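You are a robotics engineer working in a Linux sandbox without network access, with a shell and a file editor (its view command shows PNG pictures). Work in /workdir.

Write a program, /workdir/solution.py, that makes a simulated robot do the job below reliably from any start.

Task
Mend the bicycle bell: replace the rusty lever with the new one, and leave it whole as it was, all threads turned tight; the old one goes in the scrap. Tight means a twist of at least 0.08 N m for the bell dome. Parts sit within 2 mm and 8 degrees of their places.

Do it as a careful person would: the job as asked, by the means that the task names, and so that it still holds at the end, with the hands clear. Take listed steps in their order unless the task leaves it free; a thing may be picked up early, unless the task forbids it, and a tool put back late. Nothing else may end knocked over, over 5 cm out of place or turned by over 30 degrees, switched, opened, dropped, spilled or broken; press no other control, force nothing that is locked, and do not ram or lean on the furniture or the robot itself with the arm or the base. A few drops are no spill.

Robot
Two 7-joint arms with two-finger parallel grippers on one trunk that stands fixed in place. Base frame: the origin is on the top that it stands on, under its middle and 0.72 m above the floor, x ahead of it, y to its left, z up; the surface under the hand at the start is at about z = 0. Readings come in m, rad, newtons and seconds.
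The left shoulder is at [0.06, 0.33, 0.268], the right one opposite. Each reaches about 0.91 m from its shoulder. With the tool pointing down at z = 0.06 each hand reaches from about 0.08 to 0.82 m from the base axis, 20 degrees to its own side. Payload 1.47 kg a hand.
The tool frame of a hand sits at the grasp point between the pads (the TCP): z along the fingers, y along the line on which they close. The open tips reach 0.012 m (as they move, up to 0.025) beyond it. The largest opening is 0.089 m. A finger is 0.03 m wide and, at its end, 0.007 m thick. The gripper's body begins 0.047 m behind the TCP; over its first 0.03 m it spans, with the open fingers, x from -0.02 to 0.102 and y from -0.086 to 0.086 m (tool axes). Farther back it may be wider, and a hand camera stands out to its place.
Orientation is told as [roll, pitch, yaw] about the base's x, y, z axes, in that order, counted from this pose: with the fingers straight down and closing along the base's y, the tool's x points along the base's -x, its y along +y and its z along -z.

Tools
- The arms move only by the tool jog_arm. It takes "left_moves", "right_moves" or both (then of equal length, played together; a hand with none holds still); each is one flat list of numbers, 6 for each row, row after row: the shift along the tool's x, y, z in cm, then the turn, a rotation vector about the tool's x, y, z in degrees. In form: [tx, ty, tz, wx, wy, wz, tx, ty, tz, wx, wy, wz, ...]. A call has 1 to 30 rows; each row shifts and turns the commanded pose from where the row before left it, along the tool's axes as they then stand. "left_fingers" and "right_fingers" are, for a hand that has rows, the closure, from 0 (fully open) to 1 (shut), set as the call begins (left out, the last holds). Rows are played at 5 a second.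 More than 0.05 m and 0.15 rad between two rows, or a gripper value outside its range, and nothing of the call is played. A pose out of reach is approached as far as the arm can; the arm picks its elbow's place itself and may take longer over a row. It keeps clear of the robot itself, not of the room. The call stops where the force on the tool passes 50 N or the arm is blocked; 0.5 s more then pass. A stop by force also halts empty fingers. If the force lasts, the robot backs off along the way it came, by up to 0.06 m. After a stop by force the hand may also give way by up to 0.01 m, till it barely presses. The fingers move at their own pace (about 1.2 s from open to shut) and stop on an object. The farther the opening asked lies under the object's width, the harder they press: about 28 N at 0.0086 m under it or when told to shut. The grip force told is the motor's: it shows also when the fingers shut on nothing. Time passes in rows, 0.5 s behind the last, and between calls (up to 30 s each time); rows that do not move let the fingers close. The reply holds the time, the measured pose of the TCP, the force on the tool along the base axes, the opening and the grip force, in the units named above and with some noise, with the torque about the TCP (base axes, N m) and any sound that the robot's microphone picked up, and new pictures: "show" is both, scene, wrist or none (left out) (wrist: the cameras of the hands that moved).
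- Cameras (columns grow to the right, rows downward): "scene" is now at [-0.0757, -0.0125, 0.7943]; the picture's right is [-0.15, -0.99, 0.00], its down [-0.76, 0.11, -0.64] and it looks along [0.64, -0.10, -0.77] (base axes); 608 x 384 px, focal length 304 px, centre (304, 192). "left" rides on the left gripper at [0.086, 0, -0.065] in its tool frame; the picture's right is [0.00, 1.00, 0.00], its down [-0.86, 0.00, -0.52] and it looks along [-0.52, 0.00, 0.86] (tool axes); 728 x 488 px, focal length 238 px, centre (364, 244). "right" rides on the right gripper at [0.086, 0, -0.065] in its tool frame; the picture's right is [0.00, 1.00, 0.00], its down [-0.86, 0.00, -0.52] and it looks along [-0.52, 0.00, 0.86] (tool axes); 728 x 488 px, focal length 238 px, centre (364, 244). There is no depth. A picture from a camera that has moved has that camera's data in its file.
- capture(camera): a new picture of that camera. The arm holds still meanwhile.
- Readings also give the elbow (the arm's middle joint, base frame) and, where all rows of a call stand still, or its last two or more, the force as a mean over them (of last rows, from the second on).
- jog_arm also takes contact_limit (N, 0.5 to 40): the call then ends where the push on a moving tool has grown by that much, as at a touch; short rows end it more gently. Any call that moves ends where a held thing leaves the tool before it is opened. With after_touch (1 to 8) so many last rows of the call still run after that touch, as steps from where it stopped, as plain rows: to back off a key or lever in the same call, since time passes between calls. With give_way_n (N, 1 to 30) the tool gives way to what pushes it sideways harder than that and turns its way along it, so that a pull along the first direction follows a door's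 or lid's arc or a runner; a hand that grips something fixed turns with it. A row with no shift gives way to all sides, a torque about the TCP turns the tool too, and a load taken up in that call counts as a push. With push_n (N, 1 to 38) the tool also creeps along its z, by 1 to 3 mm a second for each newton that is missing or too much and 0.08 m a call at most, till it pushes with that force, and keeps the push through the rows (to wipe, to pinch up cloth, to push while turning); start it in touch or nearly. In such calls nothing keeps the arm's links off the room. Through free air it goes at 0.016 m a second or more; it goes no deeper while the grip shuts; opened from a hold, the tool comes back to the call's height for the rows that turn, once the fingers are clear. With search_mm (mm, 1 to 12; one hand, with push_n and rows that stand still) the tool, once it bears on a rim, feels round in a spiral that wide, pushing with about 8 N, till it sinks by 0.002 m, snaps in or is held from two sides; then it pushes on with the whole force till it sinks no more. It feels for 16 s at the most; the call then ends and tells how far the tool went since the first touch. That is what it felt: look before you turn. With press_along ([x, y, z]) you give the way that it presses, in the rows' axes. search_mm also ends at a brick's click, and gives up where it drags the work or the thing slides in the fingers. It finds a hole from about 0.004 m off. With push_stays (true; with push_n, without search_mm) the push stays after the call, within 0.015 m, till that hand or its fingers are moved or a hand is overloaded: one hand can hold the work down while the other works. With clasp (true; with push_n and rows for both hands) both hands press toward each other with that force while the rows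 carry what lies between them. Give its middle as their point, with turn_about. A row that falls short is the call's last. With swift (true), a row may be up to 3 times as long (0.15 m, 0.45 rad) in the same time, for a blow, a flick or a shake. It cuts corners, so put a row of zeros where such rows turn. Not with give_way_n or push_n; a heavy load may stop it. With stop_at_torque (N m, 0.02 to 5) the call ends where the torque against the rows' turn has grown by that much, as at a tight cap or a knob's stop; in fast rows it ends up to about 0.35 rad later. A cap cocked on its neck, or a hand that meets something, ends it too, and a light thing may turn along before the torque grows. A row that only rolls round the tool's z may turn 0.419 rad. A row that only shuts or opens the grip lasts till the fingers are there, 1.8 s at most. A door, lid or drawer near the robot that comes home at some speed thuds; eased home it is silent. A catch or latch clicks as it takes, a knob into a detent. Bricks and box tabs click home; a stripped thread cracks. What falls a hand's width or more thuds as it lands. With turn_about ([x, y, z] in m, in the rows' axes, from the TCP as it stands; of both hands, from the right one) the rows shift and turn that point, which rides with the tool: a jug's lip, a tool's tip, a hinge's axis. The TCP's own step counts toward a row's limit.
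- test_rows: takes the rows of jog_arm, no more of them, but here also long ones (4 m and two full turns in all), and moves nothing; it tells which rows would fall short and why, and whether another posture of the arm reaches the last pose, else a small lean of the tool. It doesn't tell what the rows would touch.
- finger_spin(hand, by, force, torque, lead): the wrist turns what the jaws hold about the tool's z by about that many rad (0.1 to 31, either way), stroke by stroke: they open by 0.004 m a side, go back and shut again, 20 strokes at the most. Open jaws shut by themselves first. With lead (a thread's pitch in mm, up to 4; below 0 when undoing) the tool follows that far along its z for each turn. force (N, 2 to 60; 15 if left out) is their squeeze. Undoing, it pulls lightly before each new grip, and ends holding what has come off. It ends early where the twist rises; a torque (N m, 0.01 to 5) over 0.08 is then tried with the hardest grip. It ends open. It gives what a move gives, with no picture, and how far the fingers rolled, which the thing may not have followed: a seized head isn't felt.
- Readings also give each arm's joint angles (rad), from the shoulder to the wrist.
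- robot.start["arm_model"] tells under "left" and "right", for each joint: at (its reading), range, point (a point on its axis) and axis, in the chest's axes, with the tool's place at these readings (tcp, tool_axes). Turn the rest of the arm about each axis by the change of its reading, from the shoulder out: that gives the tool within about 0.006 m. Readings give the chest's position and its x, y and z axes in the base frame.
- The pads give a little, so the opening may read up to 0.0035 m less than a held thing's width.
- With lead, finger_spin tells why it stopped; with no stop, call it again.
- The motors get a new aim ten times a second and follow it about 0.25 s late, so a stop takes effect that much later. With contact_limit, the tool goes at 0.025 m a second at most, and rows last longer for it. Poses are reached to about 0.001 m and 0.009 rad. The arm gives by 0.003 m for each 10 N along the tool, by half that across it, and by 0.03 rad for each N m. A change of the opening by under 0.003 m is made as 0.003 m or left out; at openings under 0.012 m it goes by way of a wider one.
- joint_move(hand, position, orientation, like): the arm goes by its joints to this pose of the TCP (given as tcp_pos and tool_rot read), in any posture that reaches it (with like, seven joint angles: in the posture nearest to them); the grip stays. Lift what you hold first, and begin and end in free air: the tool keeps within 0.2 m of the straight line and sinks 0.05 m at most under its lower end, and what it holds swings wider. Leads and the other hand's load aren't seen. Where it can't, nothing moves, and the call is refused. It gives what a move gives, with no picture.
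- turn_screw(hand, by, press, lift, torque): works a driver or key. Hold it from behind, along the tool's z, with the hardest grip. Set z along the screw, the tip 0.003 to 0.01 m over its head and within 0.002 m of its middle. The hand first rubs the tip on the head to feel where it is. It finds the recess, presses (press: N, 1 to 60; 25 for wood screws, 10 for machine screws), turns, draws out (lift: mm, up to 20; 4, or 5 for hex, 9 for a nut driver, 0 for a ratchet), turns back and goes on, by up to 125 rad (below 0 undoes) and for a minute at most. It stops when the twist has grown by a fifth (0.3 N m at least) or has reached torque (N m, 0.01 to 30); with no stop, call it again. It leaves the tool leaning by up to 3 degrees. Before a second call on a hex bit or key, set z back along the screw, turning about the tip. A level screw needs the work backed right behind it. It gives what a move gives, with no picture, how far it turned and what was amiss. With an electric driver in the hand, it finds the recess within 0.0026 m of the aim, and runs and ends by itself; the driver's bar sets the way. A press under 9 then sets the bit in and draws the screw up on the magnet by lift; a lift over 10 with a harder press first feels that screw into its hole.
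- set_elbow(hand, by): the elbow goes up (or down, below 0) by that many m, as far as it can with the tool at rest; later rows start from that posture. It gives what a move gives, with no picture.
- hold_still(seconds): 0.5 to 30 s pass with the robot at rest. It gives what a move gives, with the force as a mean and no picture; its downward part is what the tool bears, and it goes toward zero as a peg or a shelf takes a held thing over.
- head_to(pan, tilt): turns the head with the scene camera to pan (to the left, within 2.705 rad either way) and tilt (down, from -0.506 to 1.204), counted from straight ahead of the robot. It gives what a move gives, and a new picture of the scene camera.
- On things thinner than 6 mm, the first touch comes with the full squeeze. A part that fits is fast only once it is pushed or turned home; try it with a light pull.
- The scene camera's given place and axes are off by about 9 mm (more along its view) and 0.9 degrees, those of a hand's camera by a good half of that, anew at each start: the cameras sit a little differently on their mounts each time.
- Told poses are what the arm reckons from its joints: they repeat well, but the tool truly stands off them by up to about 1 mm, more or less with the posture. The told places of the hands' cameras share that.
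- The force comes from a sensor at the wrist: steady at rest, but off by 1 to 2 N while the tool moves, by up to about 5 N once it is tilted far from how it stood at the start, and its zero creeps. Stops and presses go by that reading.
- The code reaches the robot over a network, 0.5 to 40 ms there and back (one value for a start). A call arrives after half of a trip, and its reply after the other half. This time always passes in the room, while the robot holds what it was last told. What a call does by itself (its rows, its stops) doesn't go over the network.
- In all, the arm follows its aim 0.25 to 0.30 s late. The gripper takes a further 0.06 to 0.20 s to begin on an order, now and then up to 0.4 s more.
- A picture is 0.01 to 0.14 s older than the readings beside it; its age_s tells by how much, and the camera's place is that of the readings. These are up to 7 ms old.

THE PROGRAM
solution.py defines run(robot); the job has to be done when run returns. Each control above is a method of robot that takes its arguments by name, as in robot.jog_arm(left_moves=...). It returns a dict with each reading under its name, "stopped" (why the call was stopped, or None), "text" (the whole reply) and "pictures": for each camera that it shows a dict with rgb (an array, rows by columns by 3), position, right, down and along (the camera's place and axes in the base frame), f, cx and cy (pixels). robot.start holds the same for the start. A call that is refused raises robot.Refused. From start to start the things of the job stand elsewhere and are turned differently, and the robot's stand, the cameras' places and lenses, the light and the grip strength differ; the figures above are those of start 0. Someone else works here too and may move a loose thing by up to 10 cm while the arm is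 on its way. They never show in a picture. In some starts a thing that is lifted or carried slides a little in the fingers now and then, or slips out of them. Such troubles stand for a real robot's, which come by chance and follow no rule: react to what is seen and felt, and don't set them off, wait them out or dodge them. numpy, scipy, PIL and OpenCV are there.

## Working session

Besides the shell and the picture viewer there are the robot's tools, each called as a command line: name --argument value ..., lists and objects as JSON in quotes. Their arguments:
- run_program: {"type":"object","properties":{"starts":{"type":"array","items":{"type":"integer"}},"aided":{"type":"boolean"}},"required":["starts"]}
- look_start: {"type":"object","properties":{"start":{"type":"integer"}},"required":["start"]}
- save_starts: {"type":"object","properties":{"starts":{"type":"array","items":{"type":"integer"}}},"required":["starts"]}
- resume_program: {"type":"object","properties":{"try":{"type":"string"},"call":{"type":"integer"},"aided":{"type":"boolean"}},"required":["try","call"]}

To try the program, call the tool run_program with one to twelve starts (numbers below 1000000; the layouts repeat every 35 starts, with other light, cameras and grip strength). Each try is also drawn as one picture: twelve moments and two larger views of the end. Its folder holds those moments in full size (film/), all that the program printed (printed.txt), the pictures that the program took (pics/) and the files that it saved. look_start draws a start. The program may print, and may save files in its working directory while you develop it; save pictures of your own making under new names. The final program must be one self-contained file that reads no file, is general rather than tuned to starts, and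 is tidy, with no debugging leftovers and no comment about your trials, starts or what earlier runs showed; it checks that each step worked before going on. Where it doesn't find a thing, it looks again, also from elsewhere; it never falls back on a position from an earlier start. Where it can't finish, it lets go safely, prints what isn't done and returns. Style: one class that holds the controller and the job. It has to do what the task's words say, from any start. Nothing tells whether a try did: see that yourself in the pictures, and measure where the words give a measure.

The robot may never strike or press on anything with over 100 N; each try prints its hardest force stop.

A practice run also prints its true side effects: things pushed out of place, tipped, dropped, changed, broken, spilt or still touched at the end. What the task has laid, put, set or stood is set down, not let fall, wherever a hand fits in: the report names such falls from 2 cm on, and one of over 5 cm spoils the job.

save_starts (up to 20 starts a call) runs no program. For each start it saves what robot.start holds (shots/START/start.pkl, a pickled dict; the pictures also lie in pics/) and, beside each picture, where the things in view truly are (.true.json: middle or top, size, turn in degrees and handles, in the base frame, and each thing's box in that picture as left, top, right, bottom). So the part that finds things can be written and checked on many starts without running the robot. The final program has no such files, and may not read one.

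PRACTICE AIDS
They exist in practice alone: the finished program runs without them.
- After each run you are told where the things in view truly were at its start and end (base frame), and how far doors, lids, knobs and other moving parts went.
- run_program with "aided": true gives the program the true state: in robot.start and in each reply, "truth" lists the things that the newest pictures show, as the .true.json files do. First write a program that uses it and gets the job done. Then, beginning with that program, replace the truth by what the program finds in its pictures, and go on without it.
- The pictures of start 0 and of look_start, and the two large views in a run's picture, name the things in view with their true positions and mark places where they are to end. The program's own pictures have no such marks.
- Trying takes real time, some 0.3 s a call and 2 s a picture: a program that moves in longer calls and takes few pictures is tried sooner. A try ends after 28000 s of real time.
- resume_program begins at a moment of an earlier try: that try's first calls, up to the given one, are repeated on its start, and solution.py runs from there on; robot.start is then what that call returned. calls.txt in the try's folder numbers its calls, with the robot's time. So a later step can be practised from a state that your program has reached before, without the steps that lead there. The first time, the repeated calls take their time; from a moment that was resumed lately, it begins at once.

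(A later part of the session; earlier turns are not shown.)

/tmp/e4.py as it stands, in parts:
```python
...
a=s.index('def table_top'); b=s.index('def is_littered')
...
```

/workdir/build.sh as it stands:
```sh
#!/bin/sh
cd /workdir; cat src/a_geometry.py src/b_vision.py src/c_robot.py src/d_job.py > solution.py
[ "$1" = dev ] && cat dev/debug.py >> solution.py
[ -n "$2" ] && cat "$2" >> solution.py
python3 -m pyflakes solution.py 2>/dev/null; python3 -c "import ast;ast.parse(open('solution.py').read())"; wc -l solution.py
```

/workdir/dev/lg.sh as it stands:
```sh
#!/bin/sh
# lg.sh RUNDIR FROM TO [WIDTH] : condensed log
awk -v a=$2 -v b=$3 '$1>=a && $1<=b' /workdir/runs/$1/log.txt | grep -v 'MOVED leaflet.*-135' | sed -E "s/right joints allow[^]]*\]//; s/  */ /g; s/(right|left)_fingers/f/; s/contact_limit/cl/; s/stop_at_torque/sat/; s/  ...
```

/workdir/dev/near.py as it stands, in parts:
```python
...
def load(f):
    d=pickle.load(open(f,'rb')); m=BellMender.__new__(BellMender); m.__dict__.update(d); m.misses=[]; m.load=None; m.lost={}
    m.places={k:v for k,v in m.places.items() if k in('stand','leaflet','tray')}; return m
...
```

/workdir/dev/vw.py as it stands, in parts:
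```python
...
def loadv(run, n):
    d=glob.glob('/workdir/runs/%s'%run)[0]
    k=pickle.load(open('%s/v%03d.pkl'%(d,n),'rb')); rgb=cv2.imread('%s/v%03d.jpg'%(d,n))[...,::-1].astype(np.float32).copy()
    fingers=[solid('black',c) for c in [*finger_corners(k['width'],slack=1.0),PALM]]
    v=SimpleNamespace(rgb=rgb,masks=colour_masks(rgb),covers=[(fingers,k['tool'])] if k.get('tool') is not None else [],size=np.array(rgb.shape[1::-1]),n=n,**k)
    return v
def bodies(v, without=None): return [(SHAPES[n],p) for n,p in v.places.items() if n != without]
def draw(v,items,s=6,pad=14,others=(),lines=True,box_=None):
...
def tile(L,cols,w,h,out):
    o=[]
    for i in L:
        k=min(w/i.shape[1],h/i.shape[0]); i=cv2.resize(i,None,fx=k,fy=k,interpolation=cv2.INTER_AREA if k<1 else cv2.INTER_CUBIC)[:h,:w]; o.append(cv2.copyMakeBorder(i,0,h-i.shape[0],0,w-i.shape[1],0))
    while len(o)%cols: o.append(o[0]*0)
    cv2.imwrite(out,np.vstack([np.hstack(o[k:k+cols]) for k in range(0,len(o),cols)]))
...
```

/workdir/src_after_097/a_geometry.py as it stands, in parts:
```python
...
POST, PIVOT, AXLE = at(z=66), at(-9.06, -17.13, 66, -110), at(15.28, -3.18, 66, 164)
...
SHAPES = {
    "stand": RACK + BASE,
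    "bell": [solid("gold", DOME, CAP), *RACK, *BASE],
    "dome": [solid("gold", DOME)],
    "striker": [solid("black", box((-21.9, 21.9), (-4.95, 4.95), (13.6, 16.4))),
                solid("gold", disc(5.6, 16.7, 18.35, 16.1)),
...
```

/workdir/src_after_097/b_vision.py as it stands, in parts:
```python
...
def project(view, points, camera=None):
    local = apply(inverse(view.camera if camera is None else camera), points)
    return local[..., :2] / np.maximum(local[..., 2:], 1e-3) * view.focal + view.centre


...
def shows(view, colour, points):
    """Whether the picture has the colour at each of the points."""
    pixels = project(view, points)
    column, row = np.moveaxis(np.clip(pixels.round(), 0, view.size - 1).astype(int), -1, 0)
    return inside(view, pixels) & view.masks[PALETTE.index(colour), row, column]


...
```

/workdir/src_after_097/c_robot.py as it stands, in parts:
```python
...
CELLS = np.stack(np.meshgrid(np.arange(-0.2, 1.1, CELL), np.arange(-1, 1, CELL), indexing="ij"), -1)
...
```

run_program --starts '[506,496,513,509]' --aided true

```text
start 506: the program ran to its end; ended at 2158 s after 1300 calls; force stops 0; side effects: none; picture: runs/100_start506/film.png
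truly, at the start (base frame, m): new lever middle [0.299, 0.052, 0.007], turned -108.0 degrees; bell dome middle [0.55, -0.07, 0.084], turned 0.0 degrees; rusty lever middle [0.544, -0.098, 0.073], turned 0.0 degrees; bikebell scrap top [0.81, -0.06, 0.004], turned 0.0 degrees; leaflet middle [0.652, 0.216, 0.133], turned -10.0 degrees
truly, at the end (base frame, m): new lever middle [0.299, 0.052, 0.007], turned -108.0 degrees; double gear middle [0.565, -0.073, 0.072], turned 0.0 degrees; striker middle [0.28, -0.36, 0.009], turned -37.0 degrees; bell dome middle [0.669, -0.164, 0.013], turned 33.0 degrees; rusty lever middle [0.544, -0.098, 0.073], turned 0.0 degrees; bikebell scrap top [0.81, -0.06, 0.004], turned 0.0 degrees; scrap middle [0.81, -0.06, 0.012], turned 0.0 degrees
Mishap: the gear is not seen in the bell.
Mishap: the gear is not seen in the bell.
Mishap: the gear is not seen in the bell.
Mishap: the gear is not seen in the bell.
Mishap: the gear is not seen in the bell.
Mishap: the gear is not seen in the bell.
CRASH Cap('too many calls')

start 496: the program ran to its end; ended at 485 s after 312 calls; force stops 0; side effects: none; picture: runs/100_start496/film.png
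truly, at the start (base frame, m): new lever middle [0.632, 0.147, 0.007], turned -18.0 degrees; bell dome middle [0.509, 0.269, 0.084], turned 45.0 degrees; rusty lever middle [0.525, 0.245, 0.073], turned 45.0 degrees; bikebell scrap top [0.686, 0.46, 0.004], turned 45.0 degrees; leaflet middle [0.368, 0.444, 0.133], turned 55.0 degrees
truly, at the end (base frame, m): new lever middle [0.525, 0.245, 0.073], turned 45.0 degrees; bell dome middle [0.509, 0.269, 0.084], turned 49.0 degrees; rusty lever middle [0.685, 0.461, 0.011], turned 70.0 degrees; bikebell scrap top [0.686, 0.46, 0.004], turned 45.0 degrees; leaflet middle [0.368, 0.444, 0.133], turned 55.0 degrees; scrap middle [0.686, 0.46, 0.012], turned 45.0 degrees
The bell is mended and the rusty lever is in the scrap.

start 513: the program ran to its end; ended at 809 s after 527 calls; force stops 0; side effects: none; picture: runs/100_start513/film.png
truly, at the start (base frame, m): new lever middle [0.399, 0.015, 0.007], turned 9.0 degrees; bell dome middle [0.55, -0.07, 0.084], turned 0.0 degrees; rusty lever middle [0.544, -0.098, 0.073], turned 0.0 degrees; bikebell scrap top [0.81, -0.06, 0.004], turned 0.0 degrees; leaflet middle [0.585, 0.235, 0.133], turned -13.0 degrees
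truly, at the end (base frame, m): new lever middle [0.544, -0.098, 0.073], turned -2.0 degrees; bell dome middle [0.55, -0.07, 0.084], turned 91.0 degrees; rusty lever middle [0.812, -0.058, 0.011], turned -12.0 degrees; bikebell scrap top [0.81, -0.058, 0.004], turned 0.0 degrees; scrap middle [0.81, -0.058, 0.012], turned 0.0 degrees; leaflet middle [0.585, 0.235, 0.133], turned -13.0 degrees
Mishap: the striker has slid in the fingers.
Mishap: the striker slipped out of the fingers.
Mishap: the dome slipped out of the fingers.
The bell is mended and the rusty lever is in the scrap.

start 509: the program ran to its end; ended at 449 s after 285 calls; force stops 0; side effects: none; picture: runs/100_start509/film.png
truly, at the start (base frame, m): new lever middle [0.457, -0.208, 0.007], turned -174.0 degrees; bell dome middle [0.55, -0.07, 0.084], turned 0.0 degrees; rusty lever middle [0.544, -0.098, 0.073], turned 0.0 degrees; bikebell scrap top [0.567, -0.191, 0.004], turned 118.0 degrees; scrap middle [0.567, -0.191, 0.012], turned 118.0 degrees
truly, at the end (base frame, m): new lever middle [0.544, -0.098, 0.073], turned 0.0 degrees; bell dome middle [0.55, -0.07, 0.084], turned 5.0 degrees; rusty lever middle [0.568, -0.191, 0.011], turned -9.0 degrees; bikebell scrap top [0.567, -0.191, 0.004], turned 118.0 degrees; scrap middle [0.567, -0.191, 0.012], turned 118.0 degrees; leaflet middle [0.69, 0.13, 0.133], turned -13.0 degrees
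The bell is mended and the rusty lever is in the scrap.
```

```bash
cd /workdir; sh dev/lg.sh 100_start506 0 200 170 | grep -E "fit |recognise|is at|clues|RAISE reach_seat|calib|leaflet" | head -40; cat dev/vw.py | head -50
```

```text
 18 27.0 fit bell v3 share 0.88 (551.1 -69.7 -0.1 y-0.1 t0.0) moved [3.0 -0.6 -0.1 0.0 0.0 -0.1] mount [3.8 1.9 -1.4 0.3 -0.1 0.3] 
 18 27.0 fit leaflet v3 share 0.78 (650.8 218.2 -0.1 y-10.1 t0.0) moved [11.0 -0.0 0.0 0.0 0.0 -1.1] TRUE [0.652, 0.216, 0.133] y-10.0 t0
 18 27.0 fit leaflet v3 share 0.52 (609.9 225.5 -0.1 y-10.1 t0.0) moved [-5.6 0.8 0.0 0.0 0.0 -1.1] TRUE [0.652, 0.216, 0.133] y-10.0 t0
 18 27.0 fit leaflet v3 share 0.76 (650.8 218.2 -0.1 y-10.1 t0.0) moved [-14.0 -0.0 0.0 0.0 0.0 -1.1] TRUE [0.652, 0.216, 0.133] y-10.0 t0
 33 49.2 fit bell v7 share 0.87 (550.7 -69.9 0.0 y-0.1 t0.0) moved [-0.4 -0.2 0.2 0.0 0.0 0.0] mount [3.9 0.8 -0.0 0.3 -0.1 0.3] 
 40 63.7 fit bell v7 share 0.87 (550.7 -69.9 0.1 y-0.1 t0.0) moved [-0.0 -0.0 0.0 0.0 0.0 -0.0] mount [3.9 0.9 -0.1 0.3 -0.1 0.3] 
 40 63.7 clues tray 0.84(812.6 -59.9 0.1 y0.0 t0.0) 0.32(764.4 -62.3 0.1 y160.0 t0.0) TRUE [0.81, -0.06, 0.012] y0.0 t0
 40 63.7 fit tray v7 share 0.64 (816.6 -57.7 0.1 y1.9 t0.0) moved [4.0 2.2 0.0 0.0 0.0 1.9] TRUE [0.81, -0.06, 0.012] y0.0 t0
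 40 63.7 fit tray v4 share 0.68 (817.4 -60.3 0.1 y1.5 t0.0) moved [1.7 1.7 0.0 0.0 0.0 1.5] TRUE [0.81, -0.06, 0.012] y0.0 t0
 40 63.7 fit tray v3 share 0.80 (816.0 -60.9 0.1 y-0.3 t0.0) moved [-0.4 -1.2 0.0 0.0 0.0 -0.3] TRUE [0.81, -0.06, 0.012] y0.0 t0
 40 63.7 clues new lever 0.57(307.5 55.1 0.1 y140.0 t0.0) 0.34(933.0 -268.6 0.1 y-20.0 t0.0) 0.32(934.8 -173.7 0.1 y-20.0 t0.0) TRUE [0.299, 0.052, 0.007] y-108.0 t0
 40 63.7 fit new lever v7 share 0.89 (310.1 52.5 0.1 y141.1 t0.0) moved [-3.6 0.3 0.0 0.0 0.0 1.1] TRUE [0.299, 0.052, 0.007] y-108.0 t0
 40 63.7 fit new lever v0 share 0.69 (309.4 53.3 0.1 y141.1 t0.0) moved [0.2 -0.4 0.0 0.0 0.0 1.1] TRUE [0.299, 0.052, 0.007] y-108.0 t0
 40 63.7 fit new lever v4 share 0.00 (933.0 -268.6 0.1 y-20.0 t0.0) moved [-0.0 0.0 0.0 0.0 0.0 -0.0] TRUE [0.299, 0.052, 0.007] y-108.0 t0
 40 63.7 place leaflet (650.8 218.2 -0.1 y-10.1 t0.0) TRUE [0.652, 0.216, 0.133] y-10.0 t0
 44 70.4 fit dome v8 share 0.91 (550.5 -70.2 71.2 y-110.1 t0.0) moved [0.3 -0.1 -0.2 0.0 0.0 -0.0] TRUE [0.55, -0.07, 0.084] y0.0 t0
 44 70.4 fit dome v8 share 0.90 (550.5 -70.2 71.2 y-110.1 t0.0) moved [0.3 -0.1 -0.2 0.0 0.0 -0.0] TRUE [0.55, -0.07, 0.084] y0.0 t0
 96 149.1 fit dome v9 share 0.98 (580.6 -181.1 36.6 y-71.6 t0.3) moved [0.6 0.3 1.6 -0.4 0.3 0.1] TRUE [0.58, -0.181, 0.048] y34.0 t0
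 96 149.1 fit dome v9 share 0.69 (581.4 -181.6 33.3 y-71.7 t3.7) moved [1.3 0.9 2.4 -2.4 3.1 0.1] TRUE [0.58, -0.181, 0.048] y34.0 t0
 96 149.1 fit dome v9 share 0.99 (580.7 -181.1 36.5 y-71.6 t0.3) moved [0.3 0.1 3.5 -4.9 5.6 0.1] TRUE [0.58, -0.181, 0.048] y34.0 t0
 96 149.1 fit dome v9 share 0.66 (581.2 -181.4 34.3 y-71.7 t2.6) moved [1.6 1.2 1.6 2.9 -3.1 0.0] TRUE [0.58, -0.181, 0.048] y34.0 t0
 96 149.1 fit dome v9 share 0.56 (582.6 -182.6 34.4 y-73.3 t19.2) moved [1.7 0.9 1.8 2.3 -3.3 0.1] TRUE [0.58, -0.181, 0.048] y34.0 t0
 96 149.1 fit dome v9 share 0.67 (581.5 -181.7 32.8 y-71.8 t4.4) moved [2.5 1.9 1.5 6.7 -8.0 0.0] TRUE [0.58, -0.181, 0.048] y34.0 t0
 96 149.1 fit dome v9 share 0.60 (582.9 -182.4 33.7 y-73.6 t20.3) moved [1.4 1.0 2.6 -2.8 2.8 -0.0] TRUE [0.58, -0.181, 0.048] y34.0 t0
 96 149.1 fit dome v9 share 0.58 (581.7 -181.8 30.9 y-72.0 t7.2) moved [3.3 2.5 2.2 10.7 -12.7 -0.1] TRUE [0.58, -0.181, 0.048] y34.0 t0
 102 157.0 fit dome v10 share 0.98 (580.6 -180.4 0.1 y-71.3 t0.0) moved [1.0 0.8 0.0 0.0 0.0 0.0] TRUE [0.58, -0.18, 0.013] y35.0 t0
 102 157.0 fit dome v10 share 0.98 (580.6 -180.4 0.1 y-71.3 t0.0) moved [1.0 0.9 0.0 0.0 0.0 0.0] TRUE [0.58, -0.18, 0.013] y35.0 t0
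 107 165.1 fit striker v11 share 0.84 (550.4 -69.9 66.4 y0.3 t0.0) moved [-0.3 -0.0 0.3 0.0 0.0 0.4] TRUE [0.55, -0.07, 0.075] y0.0 t0
 107 165.1 fit striker v11 share 0.84 (550.4 -69.9 66.4 y0.3 t0.0) moved [-0.3 0.0 0.3 0.0 0.0 0.4] TRUE [0.55, -0.07, 0.075] y0.0 t0
 114 174.2 fit striker v12 share 0.73 (540.6 80.1 36.4 y12.6 t0.7) moved [-0.4 0.1 0.8 -0.1 0.6 0.1] TRUE [0.54, 0.08, 0.044] y13.0 t0
 114 174.2 fit striker v12 share 0.59 (542.5 80.7 33.3 y12.5 t6.9) moved [1.5 0.2 1.7 0.0 -7.0 0.1] TRUE [0.54, 0.08, 0.044] y13.0 t0
 114 174.2 fit striker v12 share 0.39 (538.7 79.9 35.1 y12.6 t5.6) moved [-0.6 0.3 2.0 -0.0 -1.5 0.1] TRUE [0.54, 0.08, 0.044] y13.0 t0
 114 174.2 fit striker v12 share 0.73 (540.1 80.0 35.8 y12.6 t1.0) moved [-2.7 0.1 1.8 -0.1 7.9 0.1] TRUE [0.54, 0.08, 0.044] y13.0 t0
 114 174.2 fit striker v12 share 0.26 (532.6 78.6 33.1 y13.0 t26.1) moved [-4.5 0.4 0.3 0.1 11.0 0.3] TRUE [0.54, 0.08, 0.044] y13.0 t0
 114 174.2 fit striker v12 share 0.59 (542.2 80.6 32.9 y12.6 t6.8) moved [-3.1 0.2 -1.0 -0.0 8.1 0.1] TRUE [0.54, 0.08, 0.044] y13.0 t0
 114 174.2 fit striker v12 share 0.17 (539.2 80.1 29.3 y12.6 t10.0) moved [4.9 0.4 1.9 0.0 -14.1 0.1] TRUE [0.54, 0.08, 0.044] y13.0 t0
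 114 174.2 fit striker v12 share 0.33 (545.1 81.1 32.5 y12.4 t17.8) moved [-2.4 0.0 -0.9 0.1 6.1 0.0] TRUE [0.54, 0.08, 0.044] y13.0 t0
 118 180.9 fit striker v13 share 0.77 (338.7 -300.0 36.3 y-21.7 t1.4) moved [-0.6 0.1 0.8 -0.0 0.9 0.1] TRUE [0.339, -0.3, 0.045] y-22.0 t0
 118 180.9 fit striker v13 share 0.55 (340.8 -300.7 33.1 y-21.8 t6.7) moved [1.6 0.2 1.7 0.0 -7.2 0.1] TRUE [0.339, -0.3, 0.045] y-22.0 t0
 118 180.9 fit striker v13 share 0.24 (335.1 -298.1 32.6 y-21.9 t14.5) moved [-2.6 0.5 -0.6 0.0 7.1 0.1] TRUE [0.339, -0.3, 0.045] y-22.0 t0
import sys, pickle, glob, os
src=''.join(open('/workdir/src/%s.py'%n).read() for n in ('a_geometry','b_vision','c_robot'))
exec(src, globals())
def loadv(run, n):
    d=glob.glob('/workdir/runs/%s'%run)[0]
    k=pickle.load(open('%s/v%03d.pkl'%(d,n),'rb')); rgb=cv2.imread('%s/v%03d.jpg'%(d,n))[...,::-1].astype(np.float32).copy()
    fingers=[solid('black',c) for c in [*finger_corners(k['width'],slack=1.0),PALM]]
    v=SimpleNamespace(rgb=rgb,masks=colour_masks(rgb),covers=[(fingers,k['tool'])] if k.get('tool') is not None else [],size=np.array(rgb.shape[1::-1]),n=n,**k)
    return v
def bodies(v, without=None): return [(SHAPES[n],p) for n,p in v.places.items() if n != without]
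def draw(v,items,s=6,pad=14,others=(),lines=True,box_=None):
    A=[]; P=[]
    for so,T in items:
        P.append(project(v,apply(T,corners_of(so))))
        if lines: A.append(project(v,apply(T,outline(v,so,T,list(others))[0])))
    P=np.concatenate(P); x0,y0=np.maximum(P.min(0)-pad,0).astype(int); x1,y1=(P.max(0)+pad).astype(int)
    if box_ is not None: x0,y0,x1,y1=box_
    im=cv2.resize(v.rgb[y0:y1,x0:x1,::-1].astype('uint8'),None,fx=s,fy=s,interpolation=cv2.INTER_CUBIC)
    for a in A:
        for x,y in (a-[x0,y0]+.5)*s-.5: cv2.circle(im,(int(round(x)),int(round(y))),1,(255,0,255),-1)
    return im
def tile(L,cols,w,h,out):
    o=[]
    for i in L:
        k=min(w/i.shape[1],h/i.shape[0]); i=cv2.resize(i,None,fx=k,fy=k,interpolation=cv2.INTER_AREA if k<1 else cv2.INTER_CUBIC)[:h,:w]; o.append(cv2.copyMakeBorder(i,0,h-i.shape[0],0,w-i.shape[1],0))
    while len(o)%cols: o.append(o[0]*0)
    cv2.imwrite(out,np.vstack([np.hstack(o[k:k+cols]) for k in range(0,len(o),cols)]))
def P(m):
    tilt=np.degrees(np.arccos(np.clip(abs(m[2,2]),-1,1)))
    return '(%.1f %.1f %.1f y%.1f t%.1f)'%(*(m[:3,3]*1000),np.degrees(yaw_of(m if m[2,2]>0 else m@DOWN)),tilt)
def N(v): return '['+' '.join('%5.1f'%x for x in np.array(v)*np.repeat([1000,1/DEG],3))+']'
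M0=nudge(np.array([4.06,2.35,-1.61,.458,.089,.382])*np.repeat([MM,DEG],3))
def loadold(f,h='right'):
    k=pickle.load(open(f'/workdir/runs/{f}.pkl','rb')); l=k['last']
    tool=pose(l[h+'_tcp_pos'],Rotation.from_euler('xyz',l[h+'_tool_rot']).as_matrix())@DOWN
    v=view_of(k['pic'],tool,inverse(tool)@camera_of(k['pic'])@M0,[([solid('black',c) for c in finger_corners(l[h+'_grip_width'],slack=1.0)],tool)]); v.tool=tool; v.n=f; return v
```

```bash
cd /workdir && sh dev/lg.sh 100_start506 118 420 130 | grep -E "fit gear.* v(1[5-9]|20) |recognise|is at|RAISE reach_seat|litter" | awk '!s[$1 $3]++' | head -24; python3 - <<'E'
exec(open('/workdir/dev/vw.py').read())
r='100_start506'
L=[]
for n in (0,2,12,13):
    v=loadv(r,n); im=v.rgb[...,::-1].astype('uint8').copy(); m=im.copy(); m[~v.masks[0]]=m[~v.masks[0]]//3+np.array([0,0,120],'uint8'); L+= [im,m]
tile(L,4,400,268,'view/a.png')
E
```

```text
 136 211.1 fit gear v17 share 0.33 (565.9 -73.2 67.0 y163.9 t0.0) moved [0.0 0.1 0.9 0.0 0.0 -0.0] TRUE [0.565, -0.073, 0.072] y0.
 136 211.1 RAISE reach_seat the gear is not seen in the bell
 156 235.5 recognise [18, 19, 20, 21] 0.38 (515.9 -100.8 10.7 y-137.8 t90.0)
 189 304.3 recognise [26, 27, 28, 29] 0.00 None
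 206 323.8 recognise [30, 31, 32, 33] 0.14 (560.9 -54.2 66.1 y0.8 t0.0)
 222 345.3 recognise [34, 35, 36, 37] 0.00 None
 238 363.3 recognise [38, 39, 40, 41] 0.01 (587.5 -123.9 3.1 y30.6 t43.0)
 269 404.7 recognise [46, 47, 48, 49] 0.00 None
 285 422.8 recognise [50, 51, 52, 53] 0.00 None
 300 439.9 recognise [54, 55, 56, 57] 0.35 (566.4 -73.2 66.1 y-0.8 t0.0)
 317 492.1 recognise [58, 59, 60, 61] 0.00 None
 348 531.5 recognise [66, 67, 68, 69] 0.00 (718.0 -210.9 10.7 y0.8 t90.0)
 363 550.9 recognise [70, 71, 72, 73] 0.27 (812.1 -111.7 3.1 y-84.5 t43.0)
 378 575.3 recognise [74, 75, 76, 77] 0.25 (576.4 -100.8 0.4 y-23.0 t38.1)
 392 598.9 recognise [78, 79, 80, 81] 0.00 None
 409 619.6 recognise [82, 83, 84, 85] 0.00 None
```

View /workdir/view/a.png

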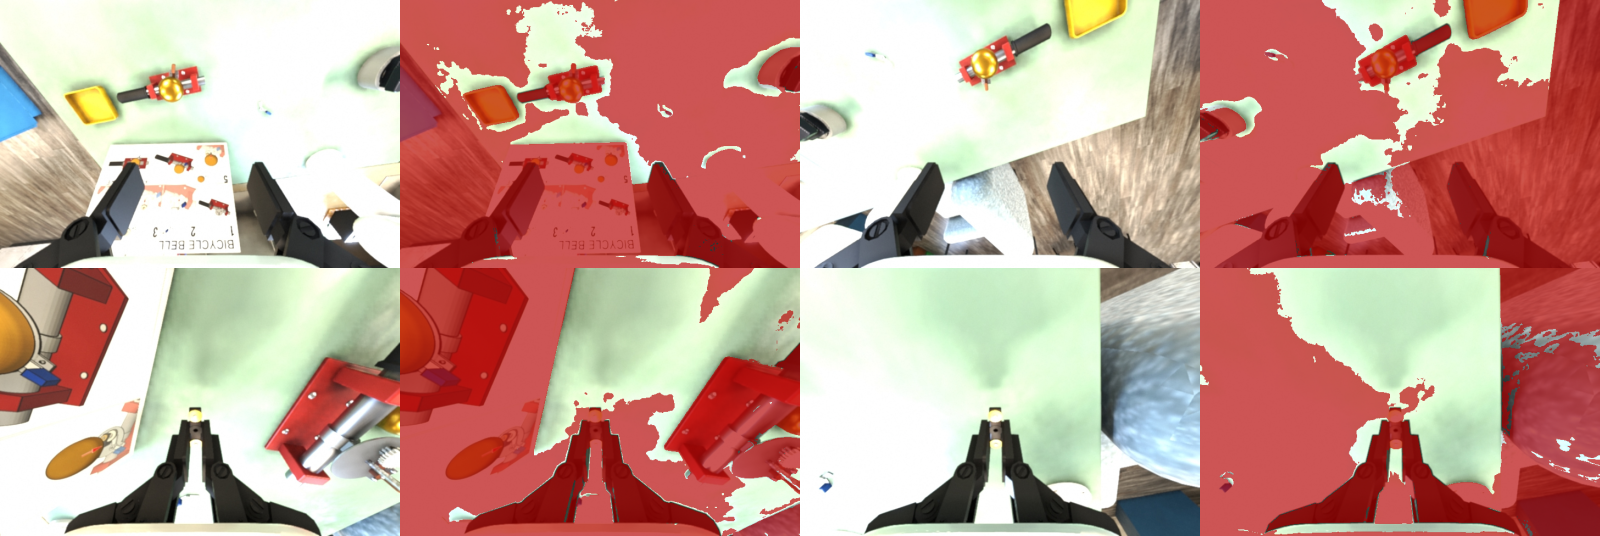

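```bash
cd /workdir && python3 - <<'E'
exec(open('/workdir/dev/vw.py').read())
r='100_start506'
L=[]
v=loadv(r,17); seat=v.places['stand']@AXLE
for n in (17,54,55,56,57):
    v=loadv(r,n); L.append(draw(v,[(SHAPES['gear'],seat)],8,25,lines=False))
v=loadv(r,17);L.append(draw(v,[(SHAPES['gear'],seat)],8,25,others=bodies(v,'gear')))
tile(L,3,420,380,'view/a.png')
import collections
rows=[]
for d in sorted(glob.glob('runs/*_start*')):
    s=int(d.split('start')[1])
    f=sorted(glob.glob(d+'/pics/0[0-9][0-9]_[lr]*.png'))
    f=[x for x in f if not os.path.basename(x).startswith('000')][:4]
    if len(f)<4 or int(os.path.basename(d)[:3])<35: continue
    rows.append((s,d,f))
seen={}
for s,d,f in rows: seen[s]=(d,f)
out=[]
for s,(d,f) in seen.items():
    ims=[cv2.imread(x)[:244,150:578] for x in f]
    out.append((np.mean([(i[...,1]>=252).mean() for i in ims]),np.mean([(i.min(2)>=245).mean() for i in ims]),np.mean([np.median(i[...,1]) for i in ims]),d))
out.sort(reverse=True); print(len(out))
for o in out[:14]: print('%.2f %.2f %.0f %s'%o)
print(np.percentile([o[2] for o in out],[0,5,25,50,75,95,100]))
E
ls shots | wc -l
```

```text
270
0.83 0.39 255 runs/100_start506
0.70 0.35 254 runs/063_start317
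0.39 0.07 244 runs/062_start276
0.28 0.08 237 runs/093_start1244
0.27 0.09 241 runs/093_start1227
0.20 0.08 232 runs/100_start496
0.15 0.05 222 runs/092_start1209
0.15 0.04 238 runs/065_start1027
0.14 0.06 224 runs/096_start422
0.14 0.06 205 runs/060_start249
0.13 0.06 226 runs/042_start210
0.13 0.08 217 runs/064_start1018
0.12 0.04 226 runs/041_start76
0.11 0.07 216 runs/042_start132
[139.     161.475  176.125  189.375  202.4375 224.8875 255.    ]
35
```

View /workdir/view/a.png

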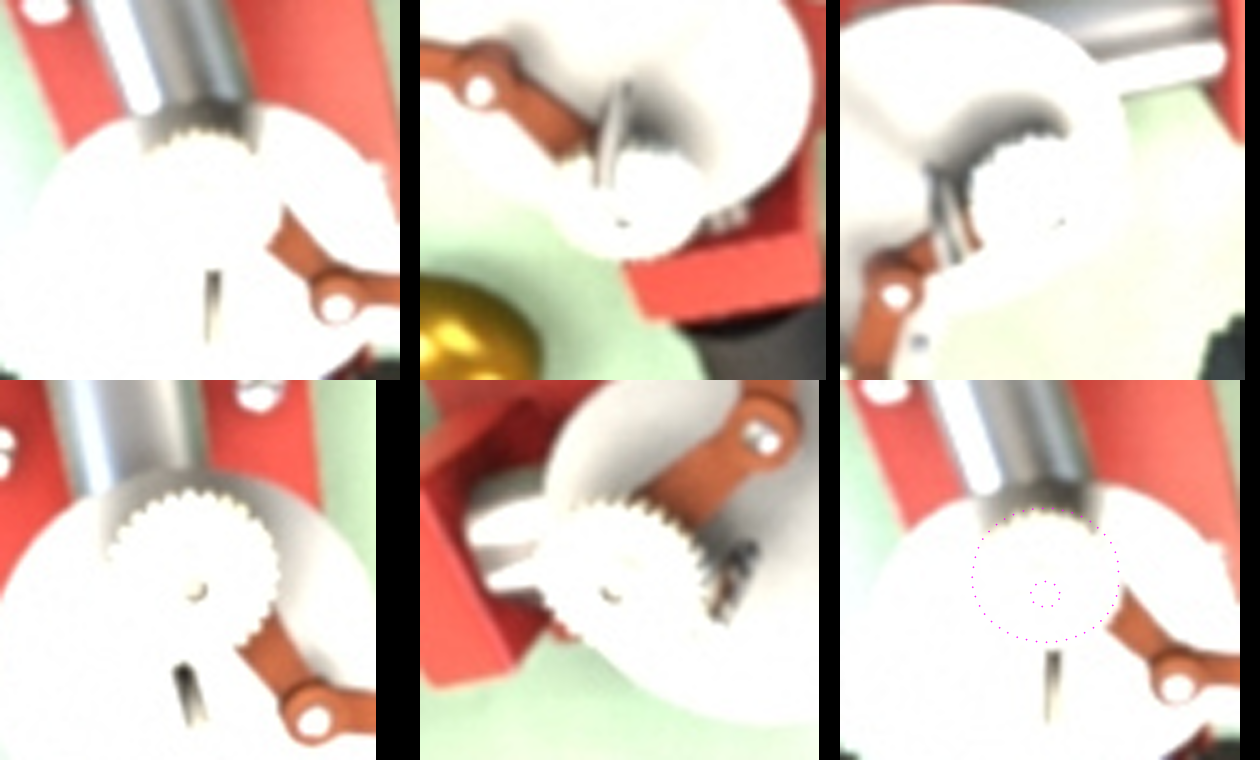

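```bash
cd /workdir && python3 - <<'E'
exec(open('/workdir/dev/vw.py').read())
import json
d='runs/099_start506'
calls=[l.split() for l in open(d+'/calls.txt')]
caps=[int(c[0]) for c in calls if c[-1]=='capture']
pics=[f for f in sorted(glob.glob(d+'/pics/*.png')) if not os.path.basename(f).startswith('000')]
print(len(caps),len(pics))
jm=[int(c[0]) for c in calls if c[-1]=='joint_move']; print(jm)
L=[]
for j in jm[2:7]:
    k=max(i for i,c in enumerate(caps) if c<j)
    print(j,[c[-1][:4]+c[1] for c in calls[caps[k]-1:j]])
    for i in (k-1,k):
        m=json.load(open(pics[i][:-4]+'.json')); print('   ',caps[i],np.round(m['position'],3),np.round(m['along'],2))
    L.append(cv2.imread(pics[k]))
tile(L,3,500,335,'view/a.png')
E
```

```text
179 179
[2, 4, 132, 281, 448, 611]
132 ['capt192.0', 'jog_193.3', 'jog_194.1', 'jog_196.1', 'join198.6']
    124 [ 0.345 -0.407  0.162] [-0.41  0.31 -0.86]
    128 [ 0.652 -0.098  0.221] [-0.5   0.14 -0.86]
281 ['capt410.9', 'test411.1', 'jog_413.7', 'jog_415.7', 'jog_418.8', 'jog_421.0', 'join426.5']
    271 [ 0.351 -0.198  0.145] [-0.27 -0.43 -0.86]
    275 [ 0.232 -0.225  0.144] [ 0.44 -0.28 -0.85]
448 ['capt719.6', 'jog_720.7', 'jog_721.5', 'jog_723.5', 'join726.0']
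    440 [ 0.502 -0.128  0.21 ] [ 0.12  0.5  -0.86]
    444 [ 0.652 -0.097  0.22 ] [-0.5   0.14 -0.86]
611 ['capt963.0', 'test963.2', 'jog_965.0', 'jog_966.3', 'jog_969.3', 'jog_971.4', 'join974.0']
    601 [ 0.452 -0.476  0.145] [-0.28  0.43 -0.86]
    605 [ 0.333 -0.45   0.144] [ 0.44  0.28 -0.86]
```

View /workdir/view/a.png

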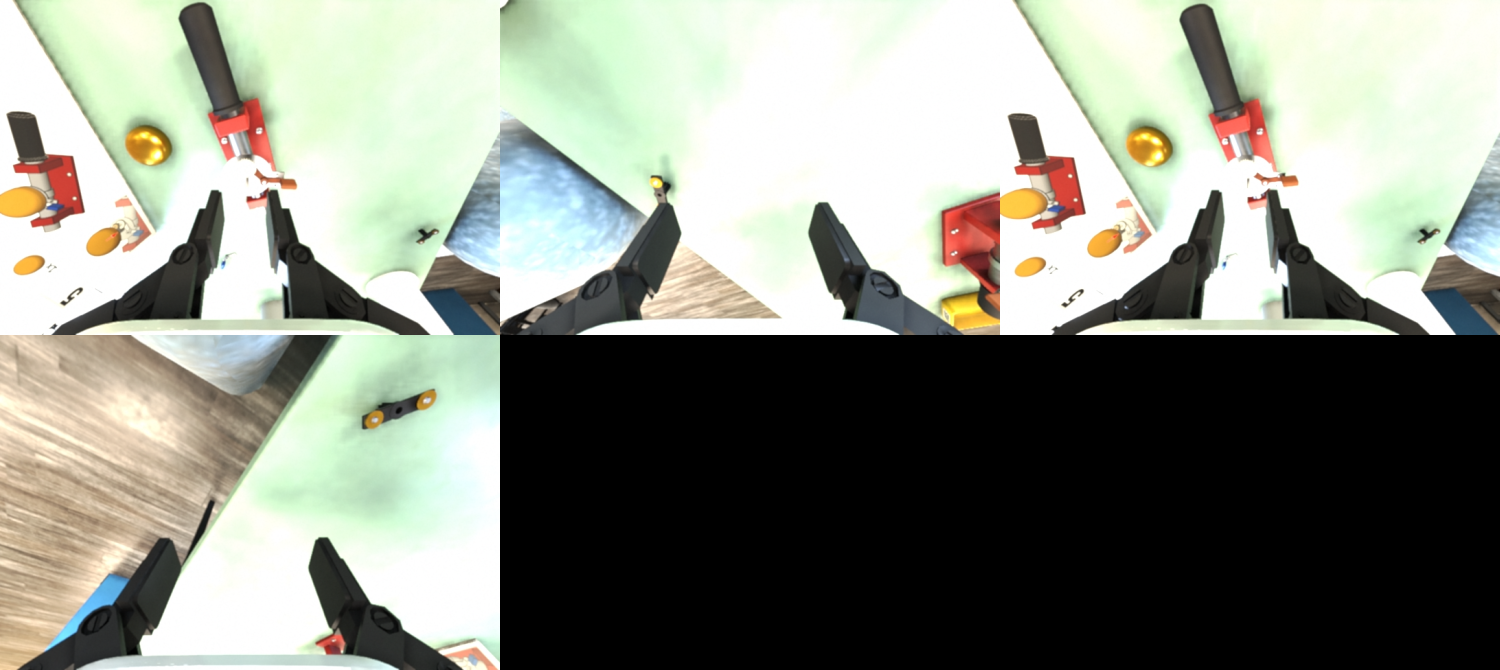

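```bash
cd /workdir && cat > solution.py <<'E'
def run(robot):
    print(robot.start["text"][:900])
    robot.capture(camera="right"); robot.capture(camera="scene")
E
```

```text
(no output)
```

resume_program --try "099_start506" --call 277

```text
start 506: the program ran to its end; ended at 414 s after 2 calls; force stops 1, the hardest at 51 N; side effects: armchair is still touched; picture: runs/101_start506/film.png
truly, at the start (base frame, m): new lever middle [0.299, 0.052, 0.007], turned -108.0 degrees; bell dome middle [0.55, -0.07, 0.084], turned 0.0 degrees; rusty lever middle [0.544, -0.098, 0.073], turned 0.0 degrees; bikebell scrap top [0.81, -0.06, 0.004], turned 0.0 degrees; leaflet middle [0.652, 0.216, 0.133], turned -10.0 degrees
truly, at the end (base frame, m): new lever middle [0.299, 0.052, 0.007], turned -108.0 degrees; striker middle [0.28, -0.359, 0.009], turned -37.0 degrees; bell dome middle [0.6, 0.06, 0.013], turned 11.0 degrees; rusty lever middle [0.546, -0.097, 0.073], turned 11.0 degrees; bikebell scrap top [0.81, -0.06, 0.004], turned 0.0 degrees
time: 413.7
left_tcp_pos: [0.1696, 0.5663, 0.4502]
left_tool_rot: [-0.004, 0.0, -2.007]
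left_ft_force: [-0.1, -0.2, 0.0]
left_ft_torque: [-0.01, -0.03, 0.02]
left_grip_width: 0.0887
left_gripper_force: 0.0
left_joint angles: [-1.161, -0.621, 0.016, 1.941, 0.005, 1.822, -0.012]
left_elbow: [0.01, 0.2121, 0.5369]
right_tcp_pos: [0.2635, -0.4142, 0.076]
right_tool_rot: [0.0, 0.021, -1.252]
right_ft_force: [3.1, 5.0, 1.1]
right_ft_torque: [-0.1, 0.06, -0.08]
right_grip_width: 0.0877
right_gripper_force: 0.0
right_joint angles: [0.098, -0.747, -0.679, 3.049, -0.595, 0.827, -1.89]
right_elbow: [-0.1049, -0.3791, 0.511]
right joints allow a turn about the tool's z of: [5.76, -1.571]
chest position: [0.0, 0.0001, 0.2681]
chest axes: [[1.0, 0.0, 0.0], [0.0, 1.0, 0.0], [0.0, 0.0, 1.0]]
head pan, tilt: [-0.124, 0.942]
stops so far: 1, the hardest at 51 N
stopped in row 10 (right hand): the force on
```

resume_program --try "099_start506" --call 607

```text
start 506: the program ran to its end; ended at 965 s after 2 calls; force stops 2, the hardest at 54 N; side effects: armchair is still touched; picture: runs/102_start506/film.png
truly, at the start (base frame, m): new lever middle [0.299, 0.052, 0.007], turned -108.0 degrees; bell dome middle [0.55, -0.07, 0.084], turned 0.0 degrees; rusty lever middle [0.544, -0.098, 0.073], turned 0.0 degrees; bikebell scrap top [0.81, -0.06, 0.004], turned 0.0 degrees; leaflet middle [0.652, 0.216, 0.133], turned -10.0 degrees
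truly, at the end (base frame, m): new lever middle [0.299, 0.052, 0.007], turned -108.0 degrees; double gear middle [0.565, -0.073, 0.072], turned 1.0 degrees; striker middle [0.28, -0.359, 0.009], turned -37.0 degrees; bell dome middle [0.6, 0.06, 0.013], turned 11.0 degrees; rusty lever middle [0.545, -0.097, 0.073], turned 4.0 degrees; bikebell scrap top [0.81, -0.06, 0.004], turned 0.0 degrees
time: 965.0
left_tcp_pos: [0.17, 0.566, 0.4502]
left_tool_rot: [-0.004, 0.0, -2.007]
left_ft_force: [-1.1, -0.4, 0.8]
left_ft_torque: [0.04, -0.18, -0.01]
left_grip_width: 0.0887
left_gripper_force: 0.0
left_joint angles: [-1.152, -0.621, 0.01, 1.941, 0.003, 1.822, -0.007]
left_elbow: [0.008, 0.2131, 0.5369]
right_tcp_pos: [0.3373, -0.4537, 0.0816]
right_tool_rot: [-0.002, -0.028, 0.389]
right_ft_force: [1.6, 0.4, -0.9]
right_ft_torque: [-0.06, 0.1, 0.03]
right_grip_width: 0.0884
right_gripper_force: 0.0
right_joint angles: [-0.325, -0.302, -0.113, 2.833, -0.028, 0.59, 2.342]
right_elbow: [0.0221, -0.3241, 0.563]
right joints allow a turn about the tool's z of: [1.571, -6.109]
chest position: [-0.0001, 0.0001, 0.2681]
chest axes: [[1.0, -0.0002, 0.0], [0.0002, 1.0, 0.0], [0.0, 0.0, 1.0]]
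head pan, tilt: [-0.124, 0.942]
stops so far: 2, the hardest at 54 N
stopped in row 7 (right hand): t
```

```bash
cd /workdir && ./build.sh && python3 - <<'E'
exec(open('/workdir/dev/vw.py').read())
L=[]
for r in ('101','102'):
    f=sorted(glob.glob('runs/%s_start506/pics/*.png'%r)); print(f[-4:])
    L+=[cv2.imread(x) for x in f[-2:]]
tile(L,2,640,420,'view/a.png')
E
```

```text
1780 solution.py
['runs/101_start506/pics/317_right.png', 'runs/101_start506/pics/318_scene.png']
['runs/102_start506/pics/662_right.png', 'runs/102_start506/pics/663_scene.png']
```

View /workdir/view/a.png

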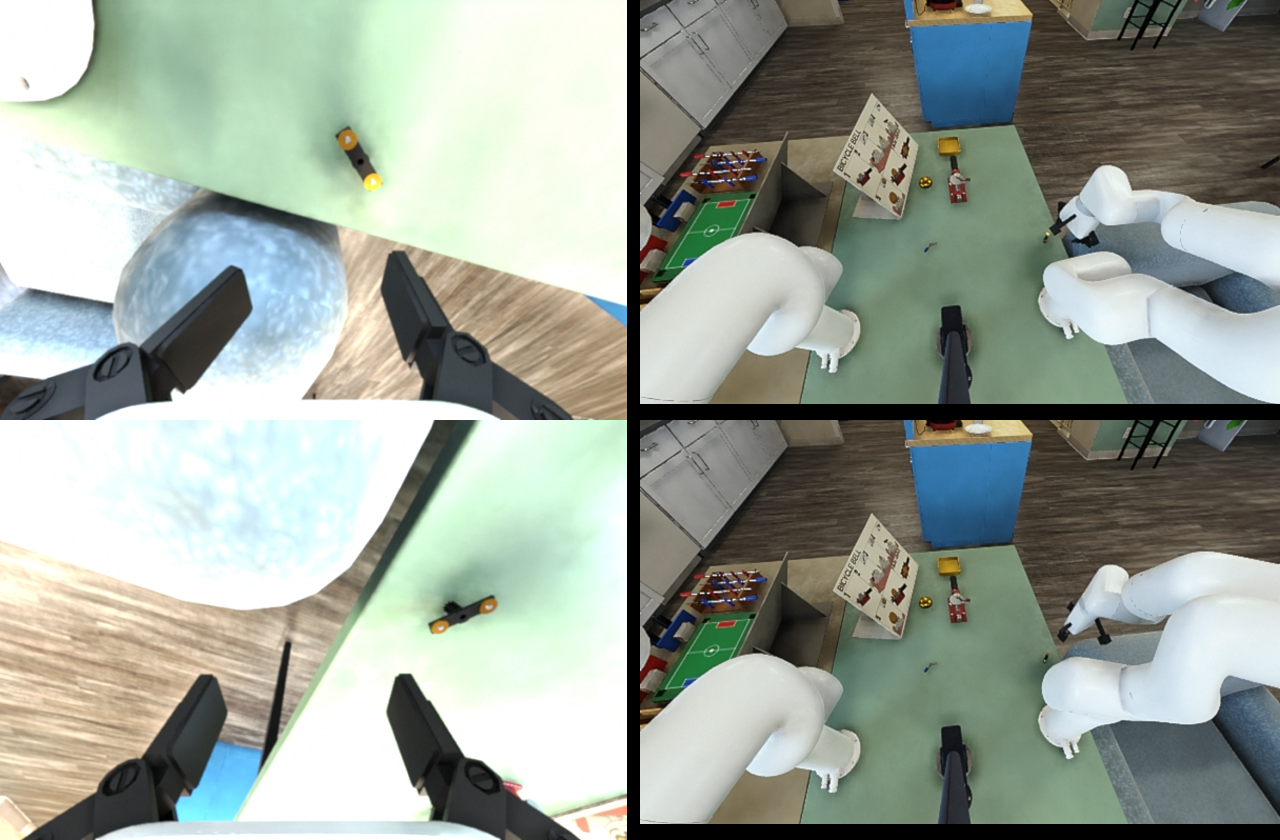

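```bash
cd /workdir && cat > dev/hulls.py <<'E'
exec(open('/workdir/dev/vw.py').read())
from scipy.spatial import HalfspaceIntersection
import collections
res=collections.defaultdict(list)
for d in sorted(glob.glob('runs/*_start*')):
    if int(os.path.basename(d)[:3])<62: continue
    f=sorted(glob.glob(d+'/m0[01]*.pkl'))
    if len(f)<10: continue
    try: m=pickle.load(open(f[9],'rb'))
    except Exception as e: continue
    E=m['table_edges']
    if len(E)<3: continue
    s=m['places']['stand'][:2,3]
    V=HalfspaceIntersection(E,s).intersections
    key='%.2f,%.2f'%tuple(s)
    res[key].append((V[:,1].min(),V[:,1].max(),V[:,0].max(),m['bare'].sum(),os.path.basename(d)))
for k,L in res.items():
    A=np.array([l[:4] for l in L]); print(k,len(L)); print(np.percentile(A,[0,5,25,50,75,95,100],axis=0).round(2).T)
    print(sorted(L)[:3])
E
python3 dev/hulls.py 2>&1 | sed 's/np.float64//g; s/np.int64//g' | cut -c1-260
```

```text
Traceback (most recent call last):
  File "/workdir/dev/hulls.py", line 14, in <module>
    V=HalfspaceIntersection(E,s).intersections
      ~~~~~~~~~~~~~~~~~~~~~^^^^^
  File "scipy/spatial/_qhull.pyx", line 2879, in scipy.spatial._qhull.HalfspaceIntersection.__init__
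  File "scipy/spatial/_qhull.pyx", line 356, in scipy.spatial._qhull._Qhull.__init__
scipy.spatial._qhull.QhullError: QH6023 qhull input error: feasible point is not clearly inside halfspace
feasible point: 0.5091270961345667 0.2688925970951392 
     halfspace: 0.6097107608496911 0.7926239891046011 
     at offset: -0.2981485620554999  and distance: 0.2254024300481461 
The halfspace was at index 2

While executing:  | qhull H 
Options selected for Qhull 2020.2.r 2020/08/31:
  run-id 833994043  Halfspace  _maxoutside  0
```

```bash
cd /workdir && sed -i 's/<62: continue/<63: continue/; s/    V=HalfspaceIntersection(E,s).intersections/    try: V=HalfspaceIntersection(E,s*.9+np.array([.02,0])).intersections\n    except Exception: print("bad",d); continue/' dev/hulls.py; python3 dev/hulls.py 2>&1 | sed 's/np.float64//g; s/np.int64//g; s/00000000000[0-9]*//g; s/9999999999[0-9]*//g' | cut -c1-200
```

```text
0.51,0.27 19
[[-5.3000e-01 -5.3000e-01 -5.3000e-01 -5.3000e-01 -5.2000e-01 -5.1000e-01
  -4.3000e-01]
 [ 7.9000e-01  7.9000e-01  8.1000e-01  8.1000e-01  8.3000e-01  8.3000e-01
   8.3000e-01]
 [ 8.9000e-01  1.0000e+00  1.0200e+00  1.0200e+00  1.0200e+00  1.0200e+00
   1.0200e+00]
 [ 4.3830e+03  6.0453e+03  6.6570e+03  6.7160e+03  6.9260e+03  7.0448e+03
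   7.1420e+03]]
[((-0.52), (0.8), (1.02), (6668), '064_start1021'), ((-0.52), (0.83), (1.02), (6646), '085_start1196'), ((-0.52), (0.79), (1.02), (6763), '064_start1087')]
0.55,-0.07 37
[[-1.0000e+00 -8.6000e-01 -4.3000e-01 -4.2000e-01 -4.2000e-01 -4.2000e-01
  -4.2000e-01]
 [ 3.9000e-01  3.9000e-01  4.0000e-01  4.0000e-01  4.0000e-01  4.0000e-01
   4.0000e-01]
 [ 9.4000e-01  9.4000e-01  9.5000e-01  9.5000e-01  9.5000e-01  9.5000e-01
   9.5000e-01]
 [ 1.7000e+03  6.5530e+03  6.7050e+03  6.9490e+03  7.0590e+03  7.6038e+03
   8.5510e+03]]
[((-1.), (0.4), (0.95), (8547), '092_start1207'), ((-0.), (0.4), (0.95), (8551), '091_start1207'), ((-0.82), (0.4), (0.94), (7184), '077_start1174')]
0.28,-0.30 39
[[-7.0000e-01 -7.0000e-01 -7.0000e-01 -7.0000e-01 -6.9000e-01 -6.9000e-01
  -6.9000e-01]
 [ 4.9000e-01  4.9000e-01  5.0000e-01  5.0000e-01  5.0000e-01  5.4000e-01
   7.9000e-01]
 [ 7.3000e-01  7.4000e-01  7.4000e-01  7.4000e-01  7.4000e-01  7.7000e-01
   9.2000e-01]
 [ 6.4540e+03  6.5007e+03  6.8770e+03  7.1160e+03  7.1975e+03  7.3614e+03
   7.4650e+03]]
[((-0.6), (0.77), (0.91), (7437), '091_start1035'), ((-0.6), (0.49), (0.73), (7116), '064_start1016'), ((-0.6), (0.49), (0.74), (6865), '077_start1163')]
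0.44,0.13 10
[[-6.80000e-01 -6.80000e-01 -6.80000e-01 -6.70000e-01 -6.70000e-01
  -6.70000e-01 -6.70000e-01]
 [ 7.20000e-01  7.20000e-01  7.20000e-01  7.30000e-01  7.30000e-01
   7.30000e-01  7.30000e-01]
 [ 9.50000e-01  9.50000e-01  9.50000e-01  9.50000e-01  9.50000e-01
   9.50000e-01  9.50000e-01]
 [ 6.45200e+03  6.45380e+03  6.47025e+03  6.51350e+03  6.53050e+03
   6.63075e+03  6.69600e+03]]
[((-0.67), (0.72), (0.95), (6696), '064_start1042'), ((-0.67), (0.73), (0.95), (6531), '077_start1182'), ((-0.67), (0.73), (0.95), (6551), '093_start1252')]
0.45,-0.07 4
[[-5.90000e-01 -5.70000e-01 -5.00000e-01 -4.40000e-01 -4.20000e-01
  -4.20000e-01 -4.20000e-01]
 [ 4.00000e-01  4.00000e-01  4.00000e-01  4.00000e-01  4.00000e-01
   4.00000e-01  4.00000e-01]
 [ 8.50000e-01  8.50000e-01  8.50000e-01  8.50000e-01  8.50000e-01
   8.50000e-01  8.50000e-01]
 [ 6.36300e+03  6.36750e+03  6.38550e+03  6.43350e+03  6.51225e+03
   6.60405e+03  6.62700e+03]]
[((-0.58), (0.4), (0.85), (6627), '076_start1146'), ((-0.46), (0.4), (0.85), (6363), '066_start1041'), ((-0.41), (0.4), (0.85), (6474), '091_start236')]
```

```bash
cd /workdir && python3 - <<'E'
exec(open('/workdir/dev/vw.py').read())
L=[]
for r in ('092_start1207','077_start1174','091_start1035','076_start1146','100_start506'):
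    d='runs/'+r; m=pickle.load(open(sorted(glob.glob(d+'/m0[01]*.pkl'))[9],'rb'))
    E=m['table_edges']; ins=(CELLS@E[:,:2].T+E[:,2]<=0).all(-1)
    im=np.zeros(ins.shape+(3,),'uint8'); im[ins]=90; im[m['bare']]=(0,255,0); L.append(im[::-1,::-1].copy())
    try: vs=[loadv(r,n) for n in range(4)]
    except Exception: L+=[im*0]*2; continue
    cells=np.dstack([CELLS,np.zeros(CELLS.shape[:2])]); out=(CELLS[...,1]<-.44) if '1035' not in r else (CELLS[...,1]>.53)
    v=max(vs,key=lambda v:(shows(v,'table',cells)&out&m['bare']).sum())
    i=v.rgb[...,::-1].astype('uint8').copy(); k=i.copy(); k[~v.masks[0]]=k[~v.masks[0]]//3+np.array([0,0,120],'uint8'); L+=[i,k]
    H=cv2.cvtColor(cv2.GaussianBlur(v.rgb,(0,0),.7),cv2.COLOR_RGB2HSV)
    for nm,sel in (('in',~out),('out',out)):
        p=project(v,cells[shows(v,'table',cells)&sel&m['bare']]).round().astype(int)
        if len(p): print(r,nm,len(p),np.percentile(H[p[:,1],p[:,0]],[3,50,97],axis=0).T.round(2).tolist())
tile(L,3,330,200,'view/a.png')
E
```

```text
092_start1207 in 4827 [[104.24, 123.17, 148.53], [0.1, 0.14, 0.21], [172.22, 223.93, 250.53]]
092_start1207 out 1125 [[147.39, 173.84, 182.17], [0.07, 0.08, 0.12], [154.42, 202.5, 234.31]]
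077_start1174 in 4653 [[87.37, 95.45, 119.21], [0.11, 0.17, 0.23], [159.37, 220.95, 239.77]]
077_start1174 out 382 [[127.32, 149.29, 183.08], [0.05, 0.07, 0.12], [130.72, 187.35, 215.55]]
091_start1035 in 5097 [[138.64, 150.39, 173.84], [0.11, 0.19, 0.23], [112.23, 177.42, 210.13]]
091_start1035 out 289 [[162.12, 167.37, 181.92], [0.1, 0.13, 0.15], [142.74, 155.65, 162.62]]
076_start1146 in 4391 [[109.76, 124.2, 134.7], [0.09, 0.13, 0.19], [176.82, 228.92, 243.9]]
076_start1146 out 66 [[173.25, 180.88, 184.88], [0.06, 0.07, 0.09], [157.37, 170.17, 181.56]]
100_start506 in 1037 [[89.69, 107.24, 177.66], [0.07, 0.15, 0.2], [186.52, 254.23, 254.99]]
100_start506 out 5 [[150.83, 179.09, 180.94], [0.06, 0.09, 0.11], [149.46, 156.49, 196.35]]
```

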